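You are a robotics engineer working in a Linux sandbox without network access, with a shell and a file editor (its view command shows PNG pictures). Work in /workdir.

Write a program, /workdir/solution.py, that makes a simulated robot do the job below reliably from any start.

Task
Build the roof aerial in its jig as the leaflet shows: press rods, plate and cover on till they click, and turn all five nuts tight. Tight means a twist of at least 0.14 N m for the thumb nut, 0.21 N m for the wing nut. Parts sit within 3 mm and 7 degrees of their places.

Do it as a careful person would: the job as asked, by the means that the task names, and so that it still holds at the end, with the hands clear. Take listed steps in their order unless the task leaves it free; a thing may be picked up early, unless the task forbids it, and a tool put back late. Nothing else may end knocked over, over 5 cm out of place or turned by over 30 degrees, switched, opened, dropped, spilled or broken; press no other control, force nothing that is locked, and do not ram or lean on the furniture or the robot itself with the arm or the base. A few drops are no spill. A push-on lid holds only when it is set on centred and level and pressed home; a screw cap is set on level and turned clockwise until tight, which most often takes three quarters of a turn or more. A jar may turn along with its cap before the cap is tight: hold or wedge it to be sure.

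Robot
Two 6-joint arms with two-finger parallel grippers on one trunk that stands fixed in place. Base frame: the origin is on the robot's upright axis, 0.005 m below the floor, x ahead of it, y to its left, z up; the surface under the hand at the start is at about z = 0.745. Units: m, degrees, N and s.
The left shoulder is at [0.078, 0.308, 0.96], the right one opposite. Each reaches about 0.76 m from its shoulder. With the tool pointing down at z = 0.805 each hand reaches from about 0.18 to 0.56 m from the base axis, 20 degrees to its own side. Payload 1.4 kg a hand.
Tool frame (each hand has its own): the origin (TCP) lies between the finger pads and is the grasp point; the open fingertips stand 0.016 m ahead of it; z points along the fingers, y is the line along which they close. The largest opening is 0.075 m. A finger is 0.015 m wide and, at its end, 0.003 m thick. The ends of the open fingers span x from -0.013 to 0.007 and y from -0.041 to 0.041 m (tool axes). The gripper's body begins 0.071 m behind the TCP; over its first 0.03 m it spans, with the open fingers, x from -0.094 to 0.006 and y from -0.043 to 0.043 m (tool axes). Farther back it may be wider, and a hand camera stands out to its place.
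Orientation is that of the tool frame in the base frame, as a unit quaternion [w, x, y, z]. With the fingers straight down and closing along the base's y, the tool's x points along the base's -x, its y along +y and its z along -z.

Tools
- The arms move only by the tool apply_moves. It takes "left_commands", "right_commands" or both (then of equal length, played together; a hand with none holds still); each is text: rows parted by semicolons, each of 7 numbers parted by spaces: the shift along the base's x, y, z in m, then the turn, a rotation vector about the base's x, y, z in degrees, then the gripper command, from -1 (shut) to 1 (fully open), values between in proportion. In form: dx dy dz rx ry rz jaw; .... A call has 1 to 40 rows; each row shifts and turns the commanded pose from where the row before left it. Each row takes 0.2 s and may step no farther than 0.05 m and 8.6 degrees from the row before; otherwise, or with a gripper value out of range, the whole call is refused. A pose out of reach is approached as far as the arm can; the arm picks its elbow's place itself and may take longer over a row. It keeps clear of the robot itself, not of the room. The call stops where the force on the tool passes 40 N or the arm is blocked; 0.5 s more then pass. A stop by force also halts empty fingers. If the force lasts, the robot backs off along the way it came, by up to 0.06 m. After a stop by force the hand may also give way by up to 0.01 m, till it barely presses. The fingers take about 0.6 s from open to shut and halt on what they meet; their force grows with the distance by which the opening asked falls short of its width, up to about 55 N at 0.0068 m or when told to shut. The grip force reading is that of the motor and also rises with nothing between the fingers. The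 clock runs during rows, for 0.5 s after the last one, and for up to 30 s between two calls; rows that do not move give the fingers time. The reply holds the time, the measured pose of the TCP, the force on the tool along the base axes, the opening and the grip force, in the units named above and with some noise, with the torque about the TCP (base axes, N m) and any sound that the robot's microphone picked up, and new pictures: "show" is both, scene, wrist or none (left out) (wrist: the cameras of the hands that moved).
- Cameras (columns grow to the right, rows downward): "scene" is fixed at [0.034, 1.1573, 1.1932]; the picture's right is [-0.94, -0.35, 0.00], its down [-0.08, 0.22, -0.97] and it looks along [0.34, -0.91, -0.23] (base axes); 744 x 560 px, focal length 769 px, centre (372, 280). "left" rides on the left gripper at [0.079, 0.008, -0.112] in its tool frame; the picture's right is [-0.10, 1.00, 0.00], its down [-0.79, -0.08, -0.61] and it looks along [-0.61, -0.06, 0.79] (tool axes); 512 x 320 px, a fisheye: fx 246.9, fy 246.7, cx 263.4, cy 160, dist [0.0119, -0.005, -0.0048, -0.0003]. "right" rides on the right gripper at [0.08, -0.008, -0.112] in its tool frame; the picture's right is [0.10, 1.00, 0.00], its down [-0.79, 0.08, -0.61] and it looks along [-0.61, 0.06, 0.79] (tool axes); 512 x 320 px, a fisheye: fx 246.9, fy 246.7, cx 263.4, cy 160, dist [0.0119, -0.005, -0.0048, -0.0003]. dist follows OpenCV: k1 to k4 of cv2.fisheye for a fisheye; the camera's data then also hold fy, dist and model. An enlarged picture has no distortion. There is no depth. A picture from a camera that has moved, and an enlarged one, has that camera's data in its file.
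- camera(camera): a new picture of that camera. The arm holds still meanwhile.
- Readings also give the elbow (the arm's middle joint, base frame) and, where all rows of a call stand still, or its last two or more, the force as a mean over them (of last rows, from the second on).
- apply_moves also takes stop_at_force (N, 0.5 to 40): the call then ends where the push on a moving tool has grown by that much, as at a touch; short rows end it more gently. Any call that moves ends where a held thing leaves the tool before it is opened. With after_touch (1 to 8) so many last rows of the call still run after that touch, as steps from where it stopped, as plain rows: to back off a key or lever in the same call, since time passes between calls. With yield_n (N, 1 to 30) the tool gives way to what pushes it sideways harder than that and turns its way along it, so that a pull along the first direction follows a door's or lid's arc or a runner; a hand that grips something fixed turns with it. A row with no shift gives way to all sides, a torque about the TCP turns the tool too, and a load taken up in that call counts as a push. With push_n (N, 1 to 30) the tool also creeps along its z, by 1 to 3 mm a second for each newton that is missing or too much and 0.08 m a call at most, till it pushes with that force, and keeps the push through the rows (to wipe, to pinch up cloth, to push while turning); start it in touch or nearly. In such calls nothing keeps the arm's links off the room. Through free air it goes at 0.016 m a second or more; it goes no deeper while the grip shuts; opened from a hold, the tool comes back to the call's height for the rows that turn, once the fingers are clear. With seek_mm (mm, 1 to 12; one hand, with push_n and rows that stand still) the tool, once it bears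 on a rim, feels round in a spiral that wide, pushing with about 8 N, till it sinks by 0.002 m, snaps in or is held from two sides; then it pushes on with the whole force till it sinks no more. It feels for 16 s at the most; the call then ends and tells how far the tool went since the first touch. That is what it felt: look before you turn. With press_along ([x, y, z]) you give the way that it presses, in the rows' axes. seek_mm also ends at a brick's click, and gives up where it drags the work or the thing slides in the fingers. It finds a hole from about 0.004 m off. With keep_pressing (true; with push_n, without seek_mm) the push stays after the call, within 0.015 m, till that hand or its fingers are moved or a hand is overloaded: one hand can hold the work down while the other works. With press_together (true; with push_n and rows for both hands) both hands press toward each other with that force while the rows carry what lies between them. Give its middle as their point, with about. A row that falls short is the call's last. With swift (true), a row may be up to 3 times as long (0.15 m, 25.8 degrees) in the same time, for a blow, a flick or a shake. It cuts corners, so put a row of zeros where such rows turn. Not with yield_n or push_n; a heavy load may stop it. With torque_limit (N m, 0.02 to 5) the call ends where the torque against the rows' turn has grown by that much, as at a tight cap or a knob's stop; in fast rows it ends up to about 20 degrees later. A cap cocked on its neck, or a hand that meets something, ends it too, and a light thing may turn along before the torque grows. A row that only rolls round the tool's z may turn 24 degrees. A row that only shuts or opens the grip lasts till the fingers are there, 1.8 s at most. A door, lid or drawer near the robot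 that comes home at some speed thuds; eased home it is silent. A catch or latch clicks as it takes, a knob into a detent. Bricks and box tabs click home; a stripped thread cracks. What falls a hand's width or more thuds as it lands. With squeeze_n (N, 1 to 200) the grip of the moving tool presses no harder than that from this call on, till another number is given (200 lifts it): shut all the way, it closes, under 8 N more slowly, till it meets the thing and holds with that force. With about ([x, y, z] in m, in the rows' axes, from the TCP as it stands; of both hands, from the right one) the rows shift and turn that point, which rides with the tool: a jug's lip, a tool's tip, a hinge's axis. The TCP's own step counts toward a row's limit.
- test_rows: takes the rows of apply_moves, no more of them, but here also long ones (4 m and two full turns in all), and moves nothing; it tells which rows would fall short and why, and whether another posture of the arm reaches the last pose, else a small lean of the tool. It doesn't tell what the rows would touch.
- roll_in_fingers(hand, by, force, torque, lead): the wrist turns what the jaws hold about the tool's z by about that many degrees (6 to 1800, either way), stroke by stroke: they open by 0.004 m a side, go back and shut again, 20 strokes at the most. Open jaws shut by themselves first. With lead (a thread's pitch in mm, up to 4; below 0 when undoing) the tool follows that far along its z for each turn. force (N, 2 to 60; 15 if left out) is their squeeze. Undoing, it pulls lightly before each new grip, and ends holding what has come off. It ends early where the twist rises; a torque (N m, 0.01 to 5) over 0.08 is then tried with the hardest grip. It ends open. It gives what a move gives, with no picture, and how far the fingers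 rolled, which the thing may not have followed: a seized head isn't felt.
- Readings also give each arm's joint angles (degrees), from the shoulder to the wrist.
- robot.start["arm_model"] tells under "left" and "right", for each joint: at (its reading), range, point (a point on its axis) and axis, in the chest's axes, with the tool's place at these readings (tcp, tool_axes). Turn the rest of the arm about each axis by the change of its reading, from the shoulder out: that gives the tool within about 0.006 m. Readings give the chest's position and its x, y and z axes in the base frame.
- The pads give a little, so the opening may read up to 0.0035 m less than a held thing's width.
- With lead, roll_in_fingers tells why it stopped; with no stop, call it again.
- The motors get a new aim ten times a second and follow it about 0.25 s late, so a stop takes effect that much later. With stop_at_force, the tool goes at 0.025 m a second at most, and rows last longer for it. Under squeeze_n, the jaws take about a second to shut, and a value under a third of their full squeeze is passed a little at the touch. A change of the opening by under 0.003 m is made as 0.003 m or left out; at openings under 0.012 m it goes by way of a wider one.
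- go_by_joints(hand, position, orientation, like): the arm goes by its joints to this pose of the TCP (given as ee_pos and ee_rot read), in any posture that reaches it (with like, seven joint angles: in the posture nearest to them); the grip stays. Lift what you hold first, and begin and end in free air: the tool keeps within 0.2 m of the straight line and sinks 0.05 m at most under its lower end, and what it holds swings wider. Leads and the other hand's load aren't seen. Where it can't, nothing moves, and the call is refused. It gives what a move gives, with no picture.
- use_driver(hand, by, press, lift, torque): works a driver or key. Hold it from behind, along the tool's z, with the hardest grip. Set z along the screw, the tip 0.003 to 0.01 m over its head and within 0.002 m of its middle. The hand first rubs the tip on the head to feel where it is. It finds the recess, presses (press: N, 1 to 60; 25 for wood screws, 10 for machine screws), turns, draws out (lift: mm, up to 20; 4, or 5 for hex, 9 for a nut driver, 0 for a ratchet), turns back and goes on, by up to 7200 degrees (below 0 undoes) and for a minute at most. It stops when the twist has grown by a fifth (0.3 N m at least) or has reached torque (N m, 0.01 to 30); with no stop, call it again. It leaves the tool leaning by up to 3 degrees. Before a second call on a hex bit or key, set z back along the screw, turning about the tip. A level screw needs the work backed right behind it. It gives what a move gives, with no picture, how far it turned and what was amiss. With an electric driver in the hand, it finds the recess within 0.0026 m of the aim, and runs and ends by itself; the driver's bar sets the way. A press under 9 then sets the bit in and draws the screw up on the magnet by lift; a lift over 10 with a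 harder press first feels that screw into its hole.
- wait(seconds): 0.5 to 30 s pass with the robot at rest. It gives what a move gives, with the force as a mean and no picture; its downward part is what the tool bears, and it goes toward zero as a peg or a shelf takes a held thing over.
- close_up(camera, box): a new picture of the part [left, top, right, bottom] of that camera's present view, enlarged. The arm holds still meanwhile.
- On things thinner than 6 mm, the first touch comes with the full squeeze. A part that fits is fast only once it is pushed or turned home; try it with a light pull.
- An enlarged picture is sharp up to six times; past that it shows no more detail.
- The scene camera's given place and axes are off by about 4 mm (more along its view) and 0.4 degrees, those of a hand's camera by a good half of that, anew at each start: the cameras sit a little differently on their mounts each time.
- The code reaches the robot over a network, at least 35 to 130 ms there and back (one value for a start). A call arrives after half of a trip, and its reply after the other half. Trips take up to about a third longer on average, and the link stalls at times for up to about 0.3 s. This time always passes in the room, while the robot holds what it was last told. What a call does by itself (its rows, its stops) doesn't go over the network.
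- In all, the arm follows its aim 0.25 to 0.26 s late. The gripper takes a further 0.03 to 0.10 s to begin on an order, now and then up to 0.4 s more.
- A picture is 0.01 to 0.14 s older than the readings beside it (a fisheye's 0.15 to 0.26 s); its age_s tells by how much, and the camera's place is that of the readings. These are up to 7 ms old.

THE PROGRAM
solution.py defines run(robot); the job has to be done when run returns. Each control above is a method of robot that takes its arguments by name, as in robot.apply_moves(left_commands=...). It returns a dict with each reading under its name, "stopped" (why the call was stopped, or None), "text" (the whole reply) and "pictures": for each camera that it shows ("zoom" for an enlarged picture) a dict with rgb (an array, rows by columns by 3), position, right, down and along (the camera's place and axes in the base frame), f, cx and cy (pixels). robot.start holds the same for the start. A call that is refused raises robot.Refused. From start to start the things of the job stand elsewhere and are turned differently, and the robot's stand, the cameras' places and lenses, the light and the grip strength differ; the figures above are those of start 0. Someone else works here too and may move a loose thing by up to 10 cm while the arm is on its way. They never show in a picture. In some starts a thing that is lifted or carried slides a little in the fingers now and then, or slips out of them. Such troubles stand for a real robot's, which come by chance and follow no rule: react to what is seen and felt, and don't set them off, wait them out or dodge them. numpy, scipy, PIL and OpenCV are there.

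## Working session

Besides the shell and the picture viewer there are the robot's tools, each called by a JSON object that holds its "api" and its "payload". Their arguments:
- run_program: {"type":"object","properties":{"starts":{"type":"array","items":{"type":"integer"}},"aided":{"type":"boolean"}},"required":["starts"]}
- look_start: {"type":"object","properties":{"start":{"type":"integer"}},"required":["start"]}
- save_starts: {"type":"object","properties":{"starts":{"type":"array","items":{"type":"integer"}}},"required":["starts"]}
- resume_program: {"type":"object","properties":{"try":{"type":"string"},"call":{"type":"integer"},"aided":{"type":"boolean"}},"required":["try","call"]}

Start 0 reads:
time_s: 0.0
left_ee_pos: [0.2924, 0.4169, 1.0022]
left_ee_rot: [-0.002, -0.003, 1.0, 0.006]
left_wrist_force: [-0.1, -0.8, 1.0]
left_ft_torque: [0.01, -0.01, -0.01]
left_finger_gap: 0.075
left_grasp_force: 0.1
left_joint angles: [-22.6, 6.2, 0.0, 93.0, 80.7, 90.7, -22.3]
left_elbow: [0.1051, 0.3191, 1.2221]
right_ee_pos: [0.319, -0.2313, 1.0044]
right_ee_rot: [-0.001, 0.0, 1.0, 0.004]
right_wrist_force: [0.0, -0.6, -0.6]
right_ft_torque: [0.01, 0.03, -0.01]
right_finger_gap: 0.075
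right_grasp_force: 0.2
right_joint angles: [12.5, 8.6, 0.0, 89.8, 81.6, 89.5, 12.5]
right_elbow: [0.1181, -0.2871, 1.221]
chest position: [0.0001, -0.0001, 0.9598]
chest axes: [[1.0, -0.0003, 0.0], [0.0003, 1.0, 0.0], [0.0, 0.0, 1.0]]
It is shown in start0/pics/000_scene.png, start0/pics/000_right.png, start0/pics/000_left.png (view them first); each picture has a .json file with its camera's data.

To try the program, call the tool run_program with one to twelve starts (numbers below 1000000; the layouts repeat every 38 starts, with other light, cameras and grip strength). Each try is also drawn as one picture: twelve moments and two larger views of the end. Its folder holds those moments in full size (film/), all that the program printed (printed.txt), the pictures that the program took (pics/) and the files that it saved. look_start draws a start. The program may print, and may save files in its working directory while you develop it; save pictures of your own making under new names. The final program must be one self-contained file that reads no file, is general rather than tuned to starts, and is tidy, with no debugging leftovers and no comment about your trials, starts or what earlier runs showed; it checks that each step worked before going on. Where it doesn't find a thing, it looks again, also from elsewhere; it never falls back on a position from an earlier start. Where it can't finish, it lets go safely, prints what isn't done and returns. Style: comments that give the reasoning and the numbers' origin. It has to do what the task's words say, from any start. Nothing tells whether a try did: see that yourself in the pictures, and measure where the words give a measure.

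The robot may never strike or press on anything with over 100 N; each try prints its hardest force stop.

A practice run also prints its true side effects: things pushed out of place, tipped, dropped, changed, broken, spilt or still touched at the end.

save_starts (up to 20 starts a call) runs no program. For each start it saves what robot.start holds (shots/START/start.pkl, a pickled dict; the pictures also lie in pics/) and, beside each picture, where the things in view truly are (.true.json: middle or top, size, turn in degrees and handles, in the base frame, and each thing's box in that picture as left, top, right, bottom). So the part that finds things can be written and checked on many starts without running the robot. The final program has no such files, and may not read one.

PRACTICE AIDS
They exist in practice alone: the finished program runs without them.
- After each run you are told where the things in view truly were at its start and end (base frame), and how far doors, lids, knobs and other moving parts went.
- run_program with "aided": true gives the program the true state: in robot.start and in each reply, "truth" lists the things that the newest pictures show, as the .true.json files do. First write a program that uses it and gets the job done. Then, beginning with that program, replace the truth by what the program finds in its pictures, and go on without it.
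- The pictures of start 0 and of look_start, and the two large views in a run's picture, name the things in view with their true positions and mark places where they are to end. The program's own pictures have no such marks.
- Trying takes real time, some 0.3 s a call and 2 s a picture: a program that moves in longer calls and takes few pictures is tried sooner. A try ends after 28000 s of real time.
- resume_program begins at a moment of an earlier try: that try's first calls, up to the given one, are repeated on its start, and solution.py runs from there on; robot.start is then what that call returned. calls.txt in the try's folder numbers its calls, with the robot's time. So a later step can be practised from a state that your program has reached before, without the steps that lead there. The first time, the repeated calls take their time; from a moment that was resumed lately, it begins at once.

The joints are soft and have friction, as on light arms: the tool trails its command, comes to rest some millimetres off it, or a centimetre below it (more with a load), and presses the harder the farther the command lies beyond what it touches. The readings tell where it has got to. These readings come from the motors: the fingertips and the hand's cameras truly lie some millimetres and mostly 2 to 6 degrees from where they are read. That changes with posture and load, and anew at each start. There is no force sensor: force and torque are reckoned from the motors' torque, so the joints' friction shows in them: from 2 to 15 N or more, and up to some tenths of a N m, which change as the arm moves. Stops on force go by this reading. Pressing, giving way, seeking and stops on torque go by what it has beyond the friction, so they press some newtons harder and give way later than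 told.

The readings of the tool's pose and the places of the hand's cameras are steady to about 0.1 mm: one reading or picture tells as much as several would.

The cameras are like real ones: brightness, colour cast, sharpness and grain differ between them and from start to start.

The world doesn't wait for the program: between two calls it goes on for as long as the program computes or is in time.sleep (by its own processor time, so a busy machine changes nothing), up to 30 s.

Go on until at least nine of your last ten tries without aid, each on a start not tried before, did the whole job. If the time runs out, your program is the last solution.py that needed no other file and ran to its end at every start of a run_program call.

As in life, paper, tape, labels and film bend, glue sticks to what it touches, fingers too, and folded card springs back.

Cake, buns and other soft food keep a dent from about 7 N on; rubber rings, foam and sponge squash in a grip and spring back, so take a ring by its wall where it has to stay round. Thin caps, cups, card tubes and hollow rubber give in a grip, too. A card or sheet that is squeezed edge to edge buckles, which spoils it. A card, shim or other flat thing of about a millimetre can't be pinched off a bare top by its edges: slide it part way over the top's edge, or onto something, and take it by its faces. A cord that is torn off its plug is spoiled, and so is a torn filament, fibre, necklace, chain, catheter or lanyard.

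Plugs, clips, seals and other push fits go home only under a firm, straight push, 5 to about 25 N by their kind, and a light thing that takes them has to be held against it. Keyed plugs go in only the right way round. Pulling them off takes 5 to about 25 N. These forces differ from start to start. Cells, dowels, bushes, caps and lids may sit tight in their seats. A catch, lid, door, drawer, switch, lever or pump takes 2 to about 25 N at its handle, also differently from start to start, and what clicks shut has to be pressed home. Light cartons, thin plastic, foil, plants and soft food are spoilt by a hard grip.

```bash
cd /workdir && ls -laR . | head -50 && cat start0/pics/*.json; nproc; free -g; python3 -V; pip list 2>/dev/null | head -50
```

```text
.:
total 16
drwxr-xr-x  4 agent agent 4096 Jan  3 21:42 .
drwxr-xr-x 22 root  root  4096 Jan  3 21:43 ..
drwxr-xr-x  2 agent agent 4096 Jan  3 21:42 pics
drwxr-xr-x  3 agent agent 4096 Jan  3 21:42 start0

./pics:
total 8
drwxr-xr-x 2 agent agent 4096 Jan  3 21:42 .
drwxr-xr-x 4 agent agent 4096 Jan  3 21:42 ..

./start0:
total 12
drwxr-xr-x 3 agent agent 4096 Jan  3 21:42 .
drwxr-xr-x 4 agent agent 4096 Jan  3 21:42 ..
drwxr-xr-x 2 agent agent 4096 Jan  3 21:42 pics

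./start0/pics:
total 1056
drwxr-xr-x 2 agent agent   4096 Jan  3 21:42 .
drwxr-xr-x 3 agent agent   4096 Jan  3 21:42 ..
-rw-r--r-- 1 agent agent    274 Jan  1  1970 000_left.json
-rw-r--r-- 1 agent agent 247763 Jan  1  1970 000_left.png
-rw-r--r-- 1 agent agent    275 Jan  1  1970 000_right.json
-rw-r--r-- 1 agent agent 254615 Jan  1  1970 000_right.png
-rw-r--r-- 1 agent agent    198 Jan  1  1970 000_scene.json
-rw-r--r-- 1 agent agent 549267 Jan  1  1970 000_scene.png
{"position": [0.2124, 0.4237, 1.1139], "right": [0.0921, 0.9956, 0.0113], "down": [0.7897, -0.08, 0.6082], "along": [0.6065, -0.0472, -0.7937], "f": 246.9, "cx": 263.4, "cy": 160.0, "fy": 246.7, "dist": [0.0119, -0.005, -0.0048, -0.0003], "model": "fisheye", "age_s": 0.222}{"position": [0.2405, -0.2405, 1.1175], "right": [-0.0969, 0.9953, 0.0087], "down": [0.7883, 0.0714, 0.6113], "along": [0.6077, 0.066, -0.7915], "f": 246.9, "cx": 263.4, "cy": 160.0, "fy": 246.7, "dist": [0.0119, -0.005, -0.0048, -0.0003], "model": "fisheye", "age_s": 0.197}{"position": [0.034, 1.1573, 1.1932], "right": [-0.9365, -0.3508, 0.0], "down": [-0.0814, 0.2173, -0.9727], "along": [0.3412, -0.9109, -0.2321], "f": 769.3, "cx": 372.0, "cy": 280.0, "age_s": 0.029}2
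               total        used        free      shared  buff/cache   available
Mem:               3           0           3           0           0           3
Swap:              0           0           0
Python 3.13.15
```

View /workdir/start0/pics/000_scene.png

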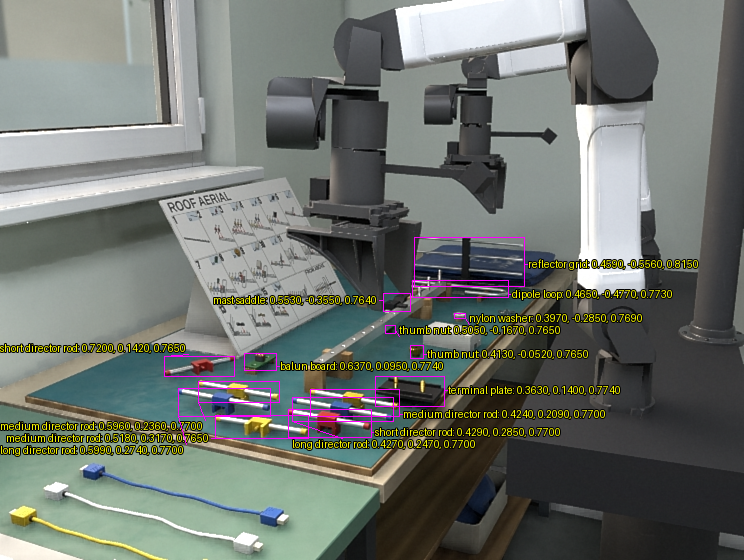

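View /workdir/start0/pics/000_right.png

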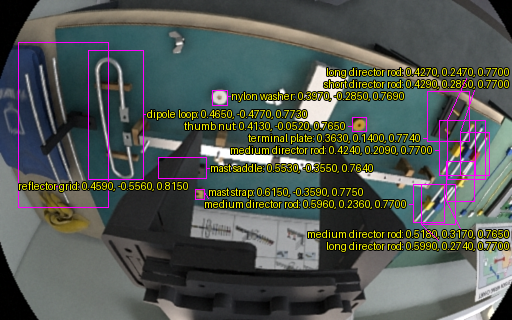

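View /workdir/start0/pics/000_left.png

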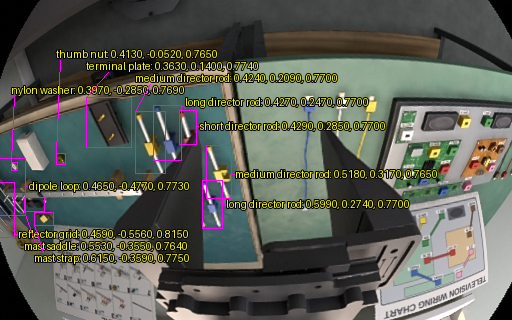

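{"api": "save_starts", "payload": {"starts": [0,1,2,3,4,5,6,7,8,9,10,11,12,13,14,15,16,17,18,19]}}

```text
shots/0: start.pkl, pics/000_scene.true.json, pics/000_right.true.json, pics/000_left.true.json
shots/1: start.pkl, pics/000_scene.true.json, pics/000_right.true.json, pics/000_left.true.json
shots/2: start.pkl, pics/000_scene.true.json, pics/000_right.true.json, pics/000_left.true.json
shots/3: start.pkl, pics/000_scene.true.json, pics/000_right.true.json, pics/000_left.true.json
shots/4: start.pkl, pics/000_scene.true.json, pics/000_right.true.json, pics/000_left.true.json
shots/5: start.pkl, pics/000_scene.true.json, pics/000_right.true.json, pics/000_left.true.json
shots/6: start.pkl, pics/000_scene.true.json, pics/000_right.true.json, pics/000_left.true.json
shots/7: start.pkl, pics/000_scene.true.json, pics/000_right.true.json, pics/000_left.true.json
shots/8: start.pkl, pics/000_scene.true.json, pics/000_right.true.json, pics/000_left.true.json
shots/9: start.pkl, pics/000_scene.true.json, pics/000_right.true.json, pics/000_left.true.json
shots/10: start.pkl, pics/000_scene.true.json, pics/000_right.true.json, pics/000_left.true.json
shots/11: start.pkl, pics/000_scene.true.json, pics/000_right.true.json, pics/000_left.true.json
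shots/12: start.pkl, pics/000_scene.true.json, pics/000_right.true.json, pics/000_left.true.json
shots/13: start.pkl, pics/000_scene.true.json, pics/000_right.true.json, pics/000_left.true.json
shots/14: start.pkl, pics/000_scene.true.json, pics/000_right.true.json, pics/000_left.true.json
shots/15: start.pkl, pics/000_scene.true.json, pics/000_right.true.json, pics/000_left.true.json
shots/16: start.pkl, pics/000_scene.true.json, pics/000_right.true.json, pics/000_left.true.json
shots/17: start.pkl, pics/000_scene.true.json, pics/000_right.true.json, pics/000_left.true.json
shots/18: start.pkl, pics/000_scene.true.json, pics/000_right.true.json, pics/000_left.true.json
shots/19: start.pkl, pics/000_scene.true.json, pics/000_right.true.json, pics/000_left.true.json
```

```bash
cd /workdir && ls -R shots | head -30; cat shots/0/pics/*scene*.true.json; python3 -c "
import numpy, scipy, cv2, PIL; print(numpy.__version__, scipy.__version__, cv2.__version__, PIL.__version__)"; python3 -c "import torch"; python3 -c "import mujoco"; python3 -c "import matplotlib"; python3 -c "import sklearn"; which gcc g++
```

```text
shots:
0
1
10
11
12
13
14
15
16
17
18
19
2
3
4
5
6
7
8
9

shots/0:
pics
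start.pkl

shots/0/pics:
000_left.json
000_left.png
000_left.true.json
{"time_s": 0.0, "things": [{"name": "dipole loop", "centre": [0.465, -0.477, 0.773], "size": [0.06, 0.262, 0.011], "yaw": -94.0, "tilt": 0, "foot_top_z": [0.767, 0.778], "box": [412, 280, 508, 297]}, {"name": "balun board", "centre": [0.637, 0.095, 0.774], "size": [0.024, 0.062, 0.014], "yaw": -4.0, "tilt": 0, "foot_top_z": [0.767, 0.781], "box": [244, 353, 276, 370]}, {"name": "reflector grid", "centre": [0.459, -0.556, 0.815], "size": [0.07, 0.27, 0.112], "yaw": 86.0, "tilt": 0, "foot_top_z": [0.759, 0.871], "box": [414, 237, 524, 286]}, {"name": "nylon washer", "centre": [0.397, -0.285, 0.769], "size": [0.023, 0.022, 0.004], "yaw": -94.0, "tilt": 0, "foot_top_z": [0.767, 0.771], "box": [454, 313, 465, 318]}, {"name": "mast saddle", "centre": [0.553, -0.355, 0.764], "size": [0.092, 0.024, 0.014], "yaw": -94.0, "tilt": 0, "foot_top_z": [0.757, 0.771], "box": [383, 293, 410, 311]}, {"name": "mast strap", "centre": [0.615, -0.359, 0.775], "size": [0.092, 0.024, 0.018], "yaw": -94.0, "tilt": 0, "foot_top_z": [0.767, 0.784]}, {"name": "short director rod", "centre": [0.429, 0.285, 0.77], "size": [0.016, 0.12, 0.026], "yaw": -94.0, "tilt": 0, "foot_top_z": [0.757, 0.783], "box": [288, 409, 371, 437]}, {"name": "short director rod", "centre": [0.72, 0.142, 0.765], "size": [0.016, 0.12, 0.026], "yaw": -36.0, "tilt": 90, "foot_top_z": [0.757, 0.773], "box": [164, 356, 234, 376]}, {"name": "medium director rod", "centre": [0.424, 0.209, 0.77], "size": [0.016, 0.136, 0.026], "yaw": -94.0, "tilt": 0, "foot_top_z": [0.757, 0.783], "box": [310, 389, 399, 416]}, {"name": "medium director rod", "centre": [0.596, 0.236, 0.77], "size": [0.016, 0.136, 0.026], "yaw": -94.0, "tilt": 0, "foot_top_z": [0.757, 0.783], "box":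 [198, 381, 279, 402]}, {"name": "medium director rod", "centre": [0.518, 0.317, 0.765], "size": [0.016, 0.136, 0.026], "yaw": -93.0, "tilt": 90, "foot_top_z": [0.757, 0.773], "box": [215, 415, 308, 438]}, {"name": "long director rod", "centre": [0.427, 0.247, 0.77], "size": [0.016, 0.152, 0.026], "yaw": -94.0, "tilt": 0, "foot_top_z": [0.757, 0.783], "box": [292, 397, 393, 421]}, {"name": "long director rod", "centre": [0.599, 0.274, 0.77], "size": [0.016, 0.152, 0.026], "yaw": -94.0, "tilt": 0, "foot_top_z": [0.757, 0.783], "box": [178, 388, 270, 416]}, {"name": "terminal plate", "centre": [0.363, 0.14, 0.774], "size": [0.05, 0.092, 0.034], "yaw": -92.0, "tilt": 0, "foot_top_z": [0.757, 0.791], "box": [375, 376, 444, 406]}, {"name": "thumb nut", "centre": [0.505, -0.167, 0.765], "size": [0.022, 0.021, 0.016], "yaw": -77.0, "tilt": 0, "foot_top_z": [0.757, 0.773], "box": [385, 325, 395, 333]}, {"name": "thumb nut", "centre": [0.413, -0.052, 0.765], "size": [0.022, 0.021, 0.016], "yaw": -108.0, "tilt": 0, "foot_top_z": [0.757, 0.773], "box": [410, 345, 423, 358]}]}2.3.5 1.16.1 4.12.0 12.3.0Traceback (most recent call last):
  File "<string>", line 1, in <module>
    import torch
ModuleNotFoundError: No module named 'torch'
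Traceback (most recent call last):
  File "<string>", line 1, in <module>
    import matplotlib
ModuleNotFoundError: No module named 'matplotlib'
Traceback (most recent call last):
  File "<string>", line 1, in <module>
    import sklearn
ModuleNotFoundError: No module named 'sklearn'
which: no gcc in (/usr/local/sbin:/usr/local/bin:/usr/sbin:/usr/bin:/sbin:/bin)
which: no g++ in (/usr/local/sbin:/usr/local/bin:/usr/sbin:/usr/bin:/sbin:/bin)
```

```bash
cd /workdir && cat > solution.py <<'EOF'
import numpy as np, pickle
from PIL import Image
def run(robot):
    s=robot.start
    print({k:v for k,v in s.items() if k not in('pictures',)})
    print([a for a in dir(robot) if not a.startswith('_')])
    for i,b in enumerate([[150,170,350,360],[155,185,255,260],[220,175,320,250],[180,230,280,305],[250,220,350,295],[200,280,300,355],[260,260,360,335],
       [150,340,300,450],[280,330,450,450],[370,230,540,360],[400,260,500,335],[330,290,430,365]]):
        r=robot.close_up(camera='scene',box=b)
        if i==0: print({k:v for k,v in r.items() if k not in('pictures','truth')}, {k:v for k,v in r['pictures']['zoom'].items() if k!='rgb'}, r['pictures']['zoom']['rgb'].shape)
EOF
python3 -c "
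import pickle
s=pickle.load(open('shots/0/start.pkl','rb'))
for k,v in s.items():
    if k!='pictures': print(k,repr(v))
"
```

```text
stopped None
text 'time_s: 0.0\nleft_ee_pos: [0.2924, 0.4169, 1.0022]\nleft_ee_rot: [-0.002, -0.003, 1.0, 0.006]\nleft_wrist_force: [-0.1, -0.8, 1.0]\nleft_ft_torque: [0.01, -0.01, -0.01]\nleft_finger_gap: 0.075\nleft_grasp_force: 0.1\nleft_joint angles: [-22.6, 6.2, 0.0, 93.0, 80.7, 90.7, -22.3]\nleft_elbow: [0.1051, 0.3191, 1.2221]\nright_ee_pos: [0.319, -0.2313, 1.0044]\nright_ee_rot: [-0.001, 0.0, 1.0, 0.004]\nright_wrist_force: [0.0, -0.6, -0.6]\nright_ft_torque: [0.01, 0.03, -0.01]\nright_finger_gap: 0.075\nright_grasp_force: 0.2\nright_joint angles: [12.5, 8.6, 0.0, 89.8, 81.6, 89.5, 12.5]\nright_elbow: [0.1181, -0.2871, 1.221]\nchest position: [0.0001, -0.0001, 0.9598]\nchest axes: [[1.0, -0.0003, 0.0], [0.0003, 1.0, 0.0], [0.0, 0.0, 1.0]]'
time_s 0.0
left_ee_pos [0.2924, 0.4169, 1.0022]
left_ee_rot [-0.002, -0.003, 1.0, 0.006]
left_wrist_force [-0.1, -0.8, 1.0]
left_ft_torque [0.01, -0.01, -0.01]
left_finger_gap 0.075
left_grasp_force 0.1
left_joint angles [-22.6, 6.2, 0.0, 93.0, 80.7, 90.7, -22.3]
left_elbow [0.1051, 0.3191, 1.2221]
right_ee_pos [0.319, -0.2313, 1.0044]
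right_ee_rot [-0.001, 0.0, 1.0, 0.004]
right_wrist_force [0.0, -0.6, -0.6]
right_ft_torque [0.01, 0.03, -0.01]
right_finger_gap 0.075
right_grasp_force 0.2
right_joint angles [12.5, 8.6, 0.0, 89.8, 81.6, 89.5, 12.5]
right_elbow [0.1181, -0.2871, 1.221]
chest position [0.0001, -0.0001, 0.9598]
chest axes [[1.0, -0.0003, 0.0], [0.0003, 1.0, 0.0], [0.0, 0.0, 1.0]]
arm_model {'left': {'at': [-22.64, 6.19, 0.0, 93.04, 80.7, 90.67, -22.34], 'range': [[-148.0, 173.0], [-88.0, 118.0], [0.0, 0.0], [2.0, 175.0], [-88.0, 88.0], [2.0, 178.0], [-118.0, 118.0]], 'point': [[0.06, 0.3, -0.0409], [0.0785, 0.3077, 0.0], [0.0785, 0.3077, 0.0], [0.1047, 0.3186, 0.2625], [0.3368, 0.4154, 0.2824], [0.3733, 0.4307, 0.2084], [0.3368, 0.4159, 0.1731]], 'axis': [[0.0, 0.0, -1.0], [-0.3849, 0.923, 0.0], [0.0, 0.0, 0.0], [-0.3849, 0.923, 0.0], [-0.3849, 0.923, 0.0], [0.923, 0.3849, 0.0013], [0.0034, -0.0114, 0.9999]], 'slides': [False, False, False, False, False, False, False], 'tcp': [0.2923, 0.4171, 0.0422], 'tool_axes': [[-1.0, -0.0052, 0.0033], [-0.0051, 0.9999, 0.0114], [-0.0034, 0.0114, -0.9999]]}, 'right': {'at': [12.52, 8.63, 0.0, 89.77, 81.59, 89.54, 12.55], 'range': [[-148.0, 173.0], [-88.0, 118.0], [0.0, 0.0], [2.0, 175.0], [-88.0, 88.0], [2.0, 178.0], [-118.0, 118.0]], 'point': [[0.06, -0.3, -0.0409], [0.0795, -0.2956, 0.0], [0.0795, -0.2956, 0.0], [0.1182, -0.2871, 0.261], [0.3633, -0.2326, 0.2846], [0.4019, -0.2241, 0.2106], [0.3633, -0.2324, 0.1753]], 'axis': [[0.0, 0.0, 1.0], [-0.2167, 0.9762, 0.0], [0.0, 0.0, 0.0], [-0.2167, 0.9762, 0.0], [-0.2167, 0.9762, 0.0], [-0.9762, -0.2167, -0.0003], [-0.0015, 0.008, -1.0]], 'slides': [False, False, False, False, False, False, False], 'tcp': [0.3191, -0.2313, 0.0444], 'tool_axes': [[-1.0, 0.0006, 0.0015], [0.0006, 1.0, 0.008], [-0.0015, 0.008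, -1.0]]}}
```

{"api": "run_program", "payload": {"starts": [0], "aided": true}}

```text
start 0: the program ran to its end; ended at 1 s after 12 calls; force stops 0; side effects: none; picture: runs/002_start0/film.png
truly, at the start (base frame, m): dipole loop middle [0.465, -0.477, 0.773], turned -94.0 degrees; balun board middle [0.637, 0.095, 0.774], turned -4.0 degrees; reflector grid middle [0.459, -0.556, 0.815], turned 86.0 degrees; nylon washer middle [0.397, -0.285, 0.769], turned -94.0 degrees; mast saddle middle [0.553, -0.355, 0.764], turned -94.0 degrees; mast strap middle [0.615, -0.359, 0.775], turned -94.0 degrees; short director rod middle [0.429, 0.285, 0.77], turned -94.0 degrees; short director rod middle [0.72, 0.142, 0.765], turned -36.0 degrees; medium director rod middle [0.424, 0.209, 0.77], turned -94.0 degrees; medium director rod middle [0.596, 0.236, 0.77], turned -94.0 degrees; medium director rod middle [0.518, 0.317, 0.765], turned -93.0 degrees; long director rod middle [0.427, 0.247, 0.77], turned -94.0 degrees; long director rod middle [0.599, 0.274, 0.77], turned -94.0 degrees; terminal plate middle [0.363, 0.14, 0.774], turned -92.0 degrees; thumb nut middle [0.505, -0.167, 0.765], turned -77.0 degrees; thumb nut middle [0.413, -0.052, 0.765], turned -108.0 degrees
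truly, at the end (base frame, m): dipole loop middle [0.465, -0.477, 0.773], turned -94.0 degrees; balun board middle [0.637, 0.095, 0.774], turned -4.0 degrees; reflector grid middle [0.459, -0.556, 0.815], turned 86.0 degrees; nylon washer middle [0.397, -0.285, 0.769], turned -94.0 degrees; mast saddle middle [0.553, -0.355, 0.764], turned -94.0 degrees; mast strap middle [0.615, -0.359, 0.775], turned -94.0 degrees; short director rod middle [0.429, 0.285, 0.77], turned -94.0 degrees; short director rod middle [0.72, 0.142, 0.765], turned -36.0 degrees; medium director rod middle [0.424, 0.209, 0.77], turned -94.0 degrees; medium director rod middle [0.596, 0.236, 0.77], turned -94.0 degrees; medium director rod middle [0.518, 0.317, 0.765], turned -93.0 degrees; long director rod middle [0.427, 0.247, 0.77], turned -94.0 degrees; long director rod middle [0.599, 0.274, 0.77], turned -94.0 degrees; terminal plate middle [0.363, 0.14, 0.774], turned -92.0 degrees; thumb nut middle [0.505, -0.167, 0.765], turned -77.0 degrees; thumb nut middle [0.413, -0.052, 0.765], turned -108.0 degrees
2, 0.026], 'yaw': -94.0, 'tilt': 0, 'foot_top_z': [0.757, 0.783]}, {'name': 'long director rod', 'centre': [0.599, 0.274, 0.77], 'size': [0.016, 0.152, 0.026], 'yaw': -94.0, 'tilt': 0, 'foot_top_z': [0.757, 0.783]}, {'name': 'terminal plate', 'centre': [0.363, 0.14, 0.774], 'size': [0.05, 0.092, 0.034], 'yaw': -92.0, 'tilt': 0, 'foot_top_z': [0.757, 0.791]}, {'name': 'thumb nut', 'centre': [0.505, -0.167, 0.765], 'size': [0.022, 0.021, 0.016], 'yaw': -77.0, 'tilt': 0, 'foot_top_z': [0.757, 0.773]}, {'name': 'thumb nut', 'centre': [0.413, -0.052, 0.765], 'size': [0.022, 0.021, 0.016], 'yaw': -108.0, 'tilt': 0, 'foot_top_z': [0.757, 0.773]}], 'arm_model': {'left': {'at': [-22.64, 6.19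, 0.0, 93.04, 80.7, 90.67, -22.34], 'range': [[-148.0, 173.0], [-88.0, 118.0], [0.0, 0.0], [2.0, 175.0], [-88.0, 88.0], [2.0, 178.0], [-118.0, 118.0]], 'point': [[0.06, 0.3, -0.0409], [0.0785, 0.3077, 0.0], [0.0785, 0.3077, 0.0], [0.1047, 0.3186, 0.2625], [0.3368, 0.4154, 0.2824], [0.3733, 0.4307, 0.2084], [0.3368, 0.4159, 0.1731]], 'axis': [[0.0, 0.0, -1.0], [-0.3849, 0.923, 0.0], [0.0, 0.0, 0.0], [-0.3849, 0.923, 0.0], [-0.3849, 0.923, 0.0], [0.923, 0.3849, 0.0013], [0.0034, -0.0114, 0.9999]], 'slides': [False, False, False, False, False, False, False], 'tcp': [0.2923, 0.4171, 0.0422], 'tool_axes': [[-1.0, -0.0052, 0.0033], [-0.0051, 0.9999, 0.0114], [-0.0034, 0.0114, -0.9999]]}, 'right': {'at': [12.52, 8.63, 0.0, 89.77, 81.59, 89.54, 12.55], 'range': [[-148.0, 173.0], [-88.0, 118.0], [0.0, 0.0], [2.0, 175.0], [-88.0, 88.0], [2.0, 178.0], [-118.0, 118.0]], 'point': [[0.06, -0.3, -0.0409], [0.0795, -0.2956, 0.0], [0.0795, -0.2956, 0.0], [0.1182, -0.2871, 0.261], [0.3633, -0.2326, 0.2846], [0.4019, -0.2241, 0.2106], [0.3633, -0.2324, 0.1753]], 'axis': [[0.0, 0.0, 1.0], [-0.2167, 0.9762, 0.0], [0.0, 0.0, 0.0], [-0.2167, 0.9762, 0.0], [-0.2167, 0.9762, 0.0], [-0.9762, -0.2167, -0.0003], [-0.0015, 0.008, -1.0]], 'slides': [False, False, False, False, False, False, False], 'tcp': [0.3191, -0.2313, 0.0444], 'tool_axes': [[-1.0, 0.0006, 0.0015], [0.0006, 1.0, 0.008], [-0.0015, 0.008, -1.0]]}}}
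['Refused', 'start']
{'stopped': None, 'text': '2.95 times; it has an f, cx and cy of its own', '2.95 times; it has an f, cx and cy of its own': ''} {'position': array([0.034 , 1.1573, 1.1932]), 'right': array([-0.9365, -0.3508,  0.    ]), 'down': array([-0.0814,  0.2173, -0.9727]), 'along': array([ 0.3412, -0.9109, -0.2321]), 'f': 2267.4, 'cx': 731.6, 'cy': 324.2, 'age_s': 0.022} (560, 744, 3)
```

```bash
cd /workdir && ls -R runs/002_start0; cat runs/002_start0/calls.txt
```

```text
runs/002_start0:
calls.txt
film
film.png
pics
printed.txt
solution.py

runs/002_start0/film:
00_0s.png
01_0s.png
02_0s.png
03_0s.png
04_0s.png
05_0s.png
06_1s.png
07_1s.png
08_1s.png
09_1s.png
10_1s.png
11_1s.png

runs/002_start0/pics:
000_left.json
000_left.png
000_right.json
000_right.png
000_scene.json
000_scene.png
001_zoom.json
001_zoom.png
002_zoom.json
002_zoom.png
003_zoom.json
003_zoom.png
004_zoom.json
004_zoom.png
005_zoom.json
005_zoom.png
006_zoom.json
006_zoom.png
007_zoom.json
007_zoom.png
008_zoom.json
008_zoom.png
009_zoom.json
009_zoom.png
010_zoom.json
010_zoom.png
011_zoom.json
011_zoom.png
012_zoom.json
012_zoom.png
1 0.1 s close_up
2 0.1 s close_up
3 0.2 s close_up
4 0.3 s close_up
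5 0.3 s close_up
6 0.4 s close_up
7 0.5 s close_up
8 0.5 s close_up
9 0.6 s close_up
10 0.7 s close_up
11 0.7 s close_up
12 0.8 s close_up
```

View /workdir/runs/002_start0/film.png

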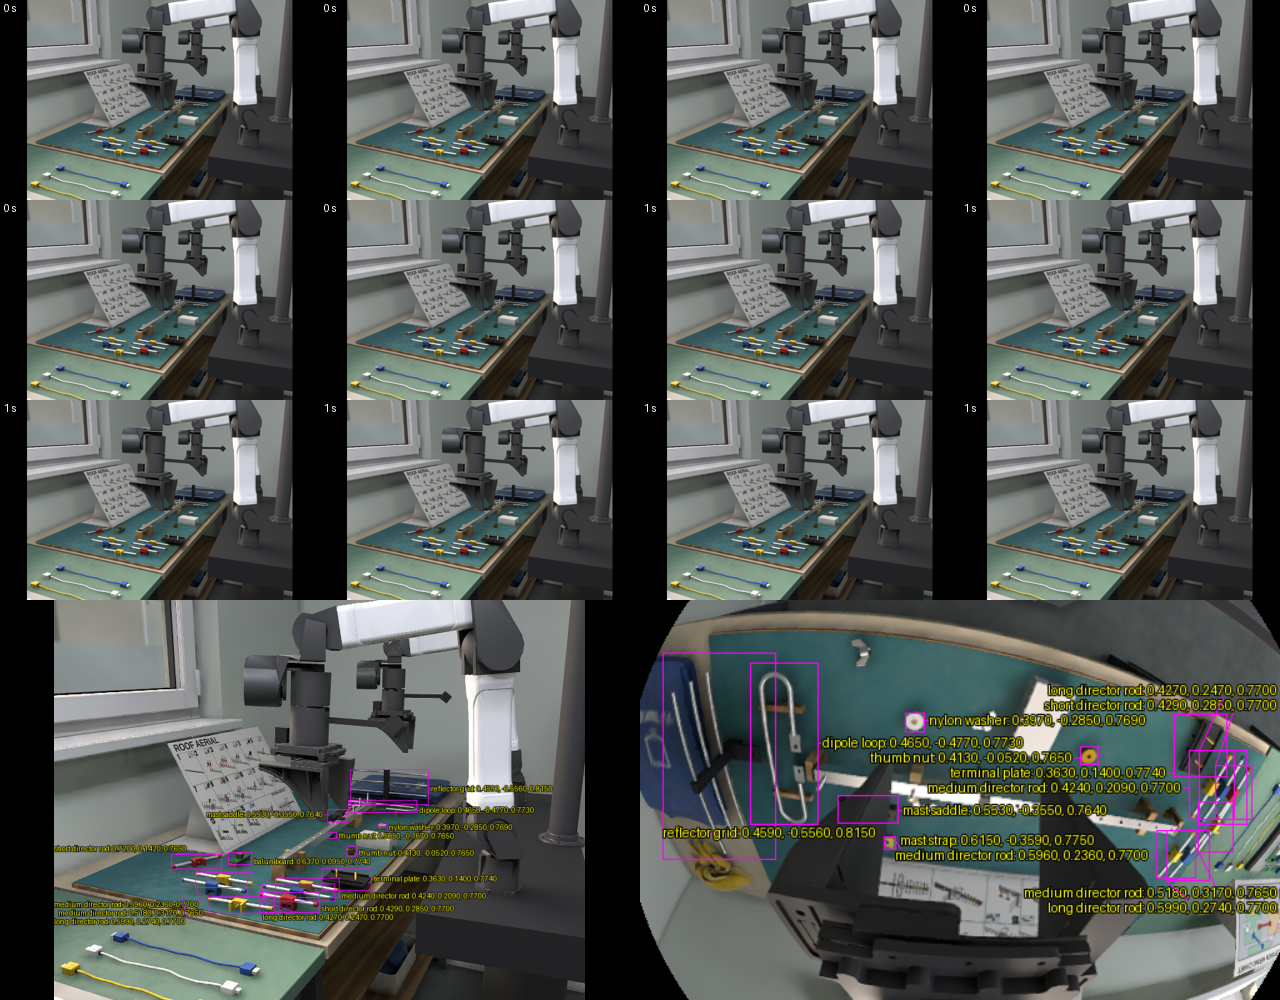

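View /workdir/runs/002_start0/pics/001_zoom.png

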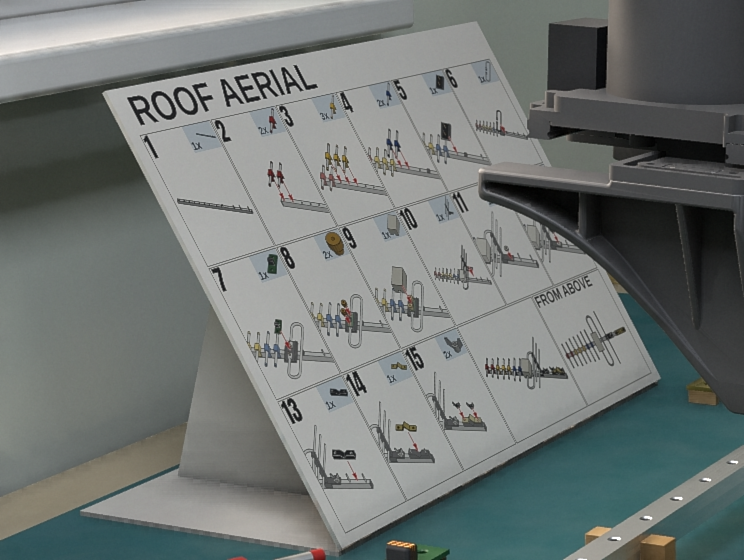

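View /workdir/runs/002_start0/pics/008_zoom.png

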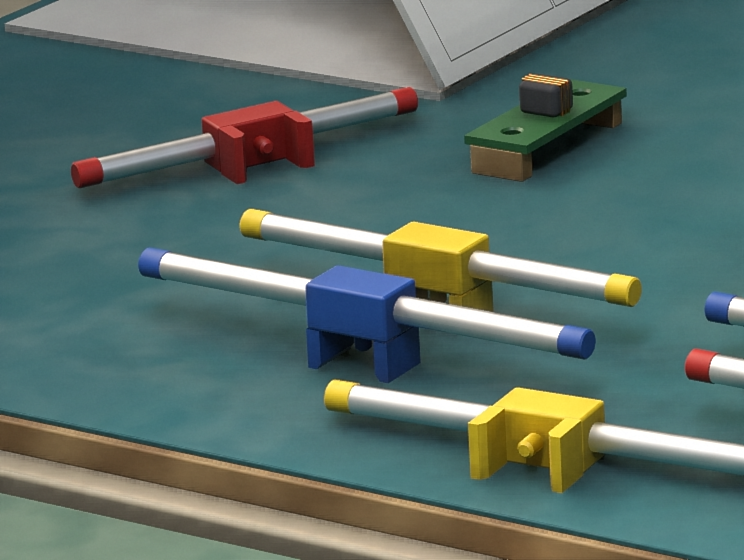

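View /workdir/runs/002_start0/pics/009_zoom.png

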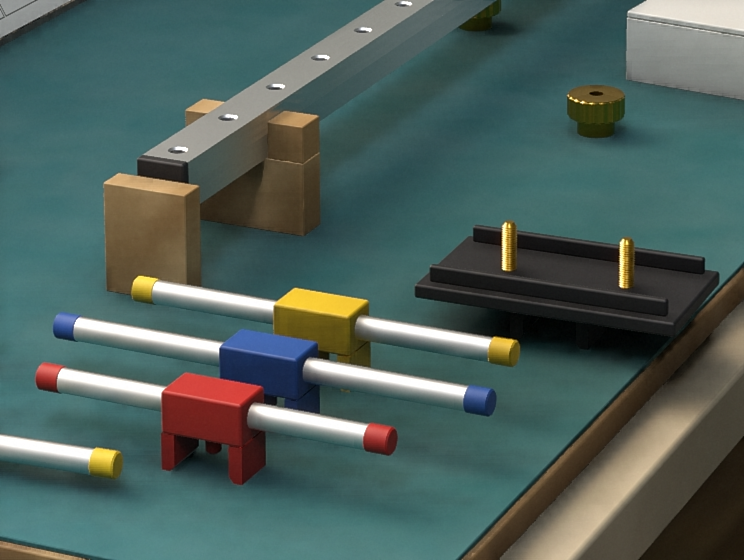

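View /workdir/runs/002_start0/pics/010_zoom.png

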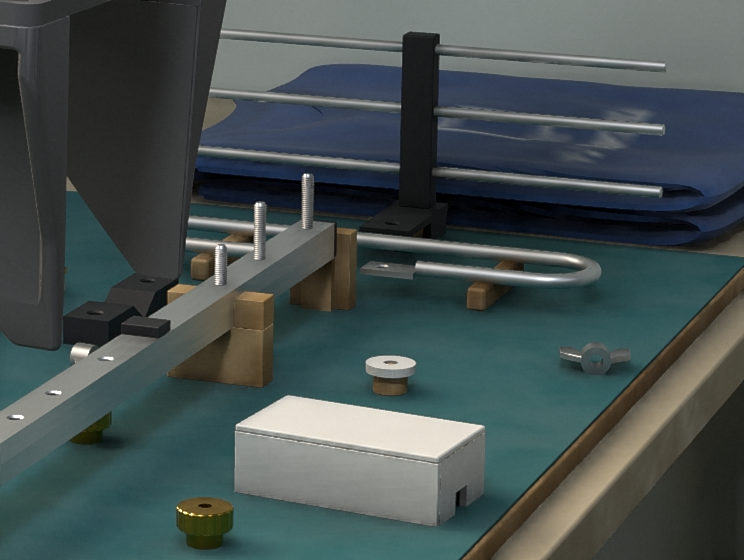

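```bash
cd /workdir && mkdir -p dev && cat > dev/lay.py <<'EOF'
import json,glob,sys,pickle
for s in map(int,sys.argv[1:]):
    seen={}
    for f in sorted(glob.glob(f'shots/{s}/pics/*.true.json')):
        for t in json.load(open(f))['things']:
            seen[(t['name'],tuple(t.get('centre',t.get('top',[]))))]=t
    st=pickle.load(open(f'shots/{s}/start.pkl','rb'))
    print('== start',s,'scene',st['pictures']['scene']['position'],'L',st['left_ee_pos'],'R',st['right_ee_pos'], st['chest position'])
    for k,t in sorted(seen.items()):
        print('  ',t['name'][:14].ljust(14),t.get('centre'),t['size'],t['yaw'],t['tilt'],t.get('foot_top_z'),{a:b for a,b in t.items() if a not in('name','centre','size','yaw','tilt','foot_top_z','box')} or '')
EOF
python3 dev/lay.py 1 2 3 4
python3 - <<'EOF'
from PIL import Image
W=Image.new('RGB',(372*5,280*4))
for s in range(20):
    W.paste(Image.open(f'/workdir/shots/{s}/pics/000_scene.png').resize((372,280),Image.LANCZOS),((s%5)*372,(s//5)*280))
W.save('/workdir/dev/m.png')
EOF
```

```text
== start 1 scene [0.0572 0.843  1.2099] L [0.2554, 0.0959, 1.0195] R [0.3066, -0.1305, 0.9967] [-0.0001, -0.0, 0.9601]
   balun board    [0.581, 0.189, 0.766] [0.024, 0.062, 0.014] 5.0 0 [0.759, 0.773] 
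   dipole loop    [0.501, -0.403, 0.765] [0.06, 0.262, 0.011] -85.0 0 [0.759, 0.77] 
   long director  [0.348, 0.306, 0.762] [0.016, 0.152, 0.026] -85.0 0 [0.749, 0.775] 
   long director  [0.514, 0.36, 0.762] [0.016, 0.152, 0.026] -85.0 0 [0.749, 0.775] 
   mast saddle    [0.569, -0.269, 0.756] [0.092, 0.024, 0.014] -85.0 0 [0.749, 0.763] 
   mast strap     [0.631, -0.263, 0.767] [0.092, 0.024, 0.018] -85.0 0 [0.759, 0.776] 
   medium directo [0.341, 0.382, 0.762] [0.016, 0.136, 0.026] -85.0 0 [0.749, 0.775] 
   medium directo [0.352, 0.268, 0.762] [0.016, 0.136, 0.026] -85.0 0 [0.749, 0.775] 
   medium directo [0.518, 0.322, 0.762] [0.016, 0.136, 0.026] -85.0 0 [0.749, 0.775] 
   nylon washer   [0.404, -0.224, 0.761] [0.023, 0.022, 0.004] -85.0 0 [0.759, 0.763] 
   reflector grid [0.509, -0.481, 0.807] [0.07, 0.27, 0.112] 95.0 0 [0.751, 0.863] 
   short director [0.345, 0.344, 0.762] [0.016, 0.12, 0.026] -85.0 0 [0.749, 0.775] 
   short director [0.573, 0.428, 0.757] [0.016, 0.12, 0.026] -76.0 90 [0.749, 0.765] 
   terminal plate [0.316, 0.176, 0.766] [0.05, 0.092, 0.034] -17.0 0 [0.749, 0.783] 
   thumb nut      [0.406, -0.088, 0.757] [0.022, 0.021, 0.016] 161.0 0 [0.749, 0.765] 
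   thumb nut      [0.604, 0.046, 0.757] [0.022, 0.021, 0.016] -145.0 0 [0.749, 0.765] 
== start 2 scene [-0.2367  1.0883  1.1991] L [0.259, 0.4591, 1.0327] R [0.2967, -0.1503, 1.0047] [0.0001, -0.0, 0.9599]
   balun board    [0.616, 0.191, 0.775] [0.024, 0.062, 0.014] -2.0 0 [0.768, 0.782] 
   dipole loop    [0.46, -0.386, 0.774] [0.06, 0.262, 0.011] -92.0 0 [0.768, 0.779] 
   long director  [0.401, 0.337, 0.771] [0.016, 0.152, 0.026] -92.0 0 [0.758, 0.784] 
   long director  [0.572, 0.369, 0.771] [0.016, 0.152, 0.026] -92.0 0 [0.758, 0.784] 
   mast saddle    [0.544, -0.262, 0.765] [0.092, 0.024, 0.014] -92.0 0 [0.758, 0.772] 
   mast strap     [0.606, -0.264, 0.776] [0.092, 0.024, 0.018] -92.0 0 [0.768, 0.785] 
   medium directo [0.4, 0.299, 0.771] [0.016, 0.136, 0.026] -92.0 0 [0.758, 0.784] 
   medium directo [0.404, 0.413, 0.771] [0.016, 0.136, 0.026] -92.0 0 [0.758, 0.784] 
   medium directo [0.571, 0.331, 0.771] [0.016, 0.136, 0.026] -92.0 0 [0.758, 0.784] 
   nylon washer   [0.387, -0.196, 0.77] [0.023, 0.022, 0.004] -92.0 0 [0.768, 0.772] 
   reflector grid [0.457, -0.465, 0.816] [0.07, 0.27, 0.112] 88.0 0 [0.76, 0.872] 
   short director [0.402, 0.375, 0.771] [0.016, 0.12, 0.026] -92.0 0 [0.758, 0.784] 
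   short director [0.697, 0.276, 0.766] [0.016, 0.12, 0.026] 40.0 90 [0.758, 0.774] 
   terminal cover [0.373, 0.026, 0.773] [0.05, 0.092, 0.03] -88.0 0 [0.758, 0.788] 
   terminal plate [0.383, 0.222, 0.775] [0.05, 0.092, 0.034] -20.0 0 [0.758, 0.792] 
   thumb nut      [0.594, 0.031, 0.766] [0.022, 0.021, 0.016] -141.0 0 [0.758, 0.774] 
== start 3 scene [0.0213 0.9726 1.2516] L [0.2875, 0.2684, 1.0087] R [0.3972, -0.2966, 0.8836] [0.0001, -0.0001, 0.9602]
   balun board    [0.522, 0.304, 0.778] [0.024, 0.062, 0.014] 0.0 0 [0.771, 0.785] 
   dipole loop    [0.385, -0.278, 0.777] [0.06, 0.262, 0.011] -90.0 0 [0.772, 0.783] 
   long director  [0.303, 0.443, 0.774] [0.016, 0.152, 0.026] -90.0 0 [0.761, 0.787] 
   long director  [0.486, 0.536, 0.769] [0.016, 0.152, 0.026] -98.0 90 [0.761, 0.777] 
   mast saddle    [0.465, -0.151, 0.768] [0.092, 0.024, 0.014] -90.0 0 [0.761, 0.775] 
   mast strap     [0.527, -0.151, 0.78] [0.092, 0.024, 0.018] -90.0 0 [0.771, 0.789] 
   medium directo [0.303, 0.405, 0.774] [0.016, 0.136, 0.026] -90.0 0 [0.761, 0.787] 
   medium directo [0.303, 0.519, 0.774] [0.016, 0.136, 0.026] -90.0 0 [0.761, 0.787] 
   medium directo [0.473, 0.442, 0.774] [0.016, 0.136, 0.026] -90.0 0 [0.761, 0.787] 
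   nylon washer   [0.306, -0.09, 0.773] [0.023, 0.022, 0.004] -90.0 0 [0.771, 0.775] 
   reflector grid [0.384, -0.357, 0.819] [0.07, 0.27, 0.112] 90.0 0 [0.763, 0.875] 
   short director [0.303, 0.481, 0.774] [0.016, 0.12, 0.026] -90.0 0 [0.761, 0.787] 
   short director [0.473, 0.404, 0.774] [0.016, 0.12, 0.026] -90.0 0 [0.761, 0.787] 
   terminal plate [0.263, 0.264, 0.778] [0.05, 0.092, 0.034] 166.0 0 [0.761, 0.795] 
   thumb nut      [0.347, 0.137, 0.769] [0.022, 0.021, 0.016] 29.0 0 [0.761, 0.777] 
   thumb nut      [0.49, 0.063, 0.769] [0.022, 0.021, 0.016] -115.0 0 [0.761, 0.777] 
== start 4 scene [-0.3345 -0.7266  1.3031] L [0.2682, 0.0535, 0.9947] R [0.2813, -0.1765, 1.03] [-0.0002, 0.0001, 0.9599]
   balun board    [0.516, 0.117, 0.763] [0.024, 0.062, 0.014] -4.0 0 [0.756, 0.77] 
   dipole loop    [0.341, -0.454, 0.762] [0.06, 0.262, 0.011] -94.0 0 [0.757, 0.768] 
   long director  [0.307, 0.27, 0.759] [0.016, 0.152, 0.026] -94.0 0 [0.746, 0.772] 
   long director  [0.534, 0.336, 0.754] [0.016, 0.152, 0.026] 64.0 90 [0.746, 0.762] 
   mast saddle    [0.43, -0.333, 0.753] [0.092, 0.024, 0.014] -94.0 0 [0.746, 0.76] 
   mast strap     [0.491, -0.338, 0.765] [0.092, 0.024, 0.018] -94.0 0 [0.756, 0.774] 
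   medium directo [0.304, 0.232, 0.759] [0.016, 0.136, 0.026] -94.0 0 [0.746, 0.772] 
   medium directo [0.312, 0.346, 0.759] [0.016, 0.136, 0.026] -94.0 0 [0.746, 0.772] 
   medium directo [0.476, 0.258, 0.759] [0.016, 0.136, 0.026] -94.0 0 [0.746, 0.772] 
   nylon washer   [0.274, -0.262, 0.758] [0.023, 0.022, 0.004] -94.0 0 [0.756, 0.76] 
   reflector grid [0.335, -0.533, 0.804] [0.07, 0.27, 0.112] 86.0 0 [0.748, 0.86] 
   short director [0.309, 0.308, 0.759] [0.016, 0.12, 0.026] -94.0 0 [0.746, 0.772] 
   short director [0.474, 0.22, 0.759] [0.016, 0.12, 0.026] -94.0 0 [0.746, 0.772] 
   terminal plate [0.22, 0.117, 0.763] [0.05, 0.092, 0.034] -22.0 0 [0.746, 0.78] 
   thumb nut      [0.385, -0.149, 0.754] [0.022, 0.021, 0.016] 85.0 0 [0.746, 0.762] 
   thumb nut      [0.429, -0.085, 0.754] [0.022, 0.021, 0.016] -169.0 0 [0.746, 0.762] 
```

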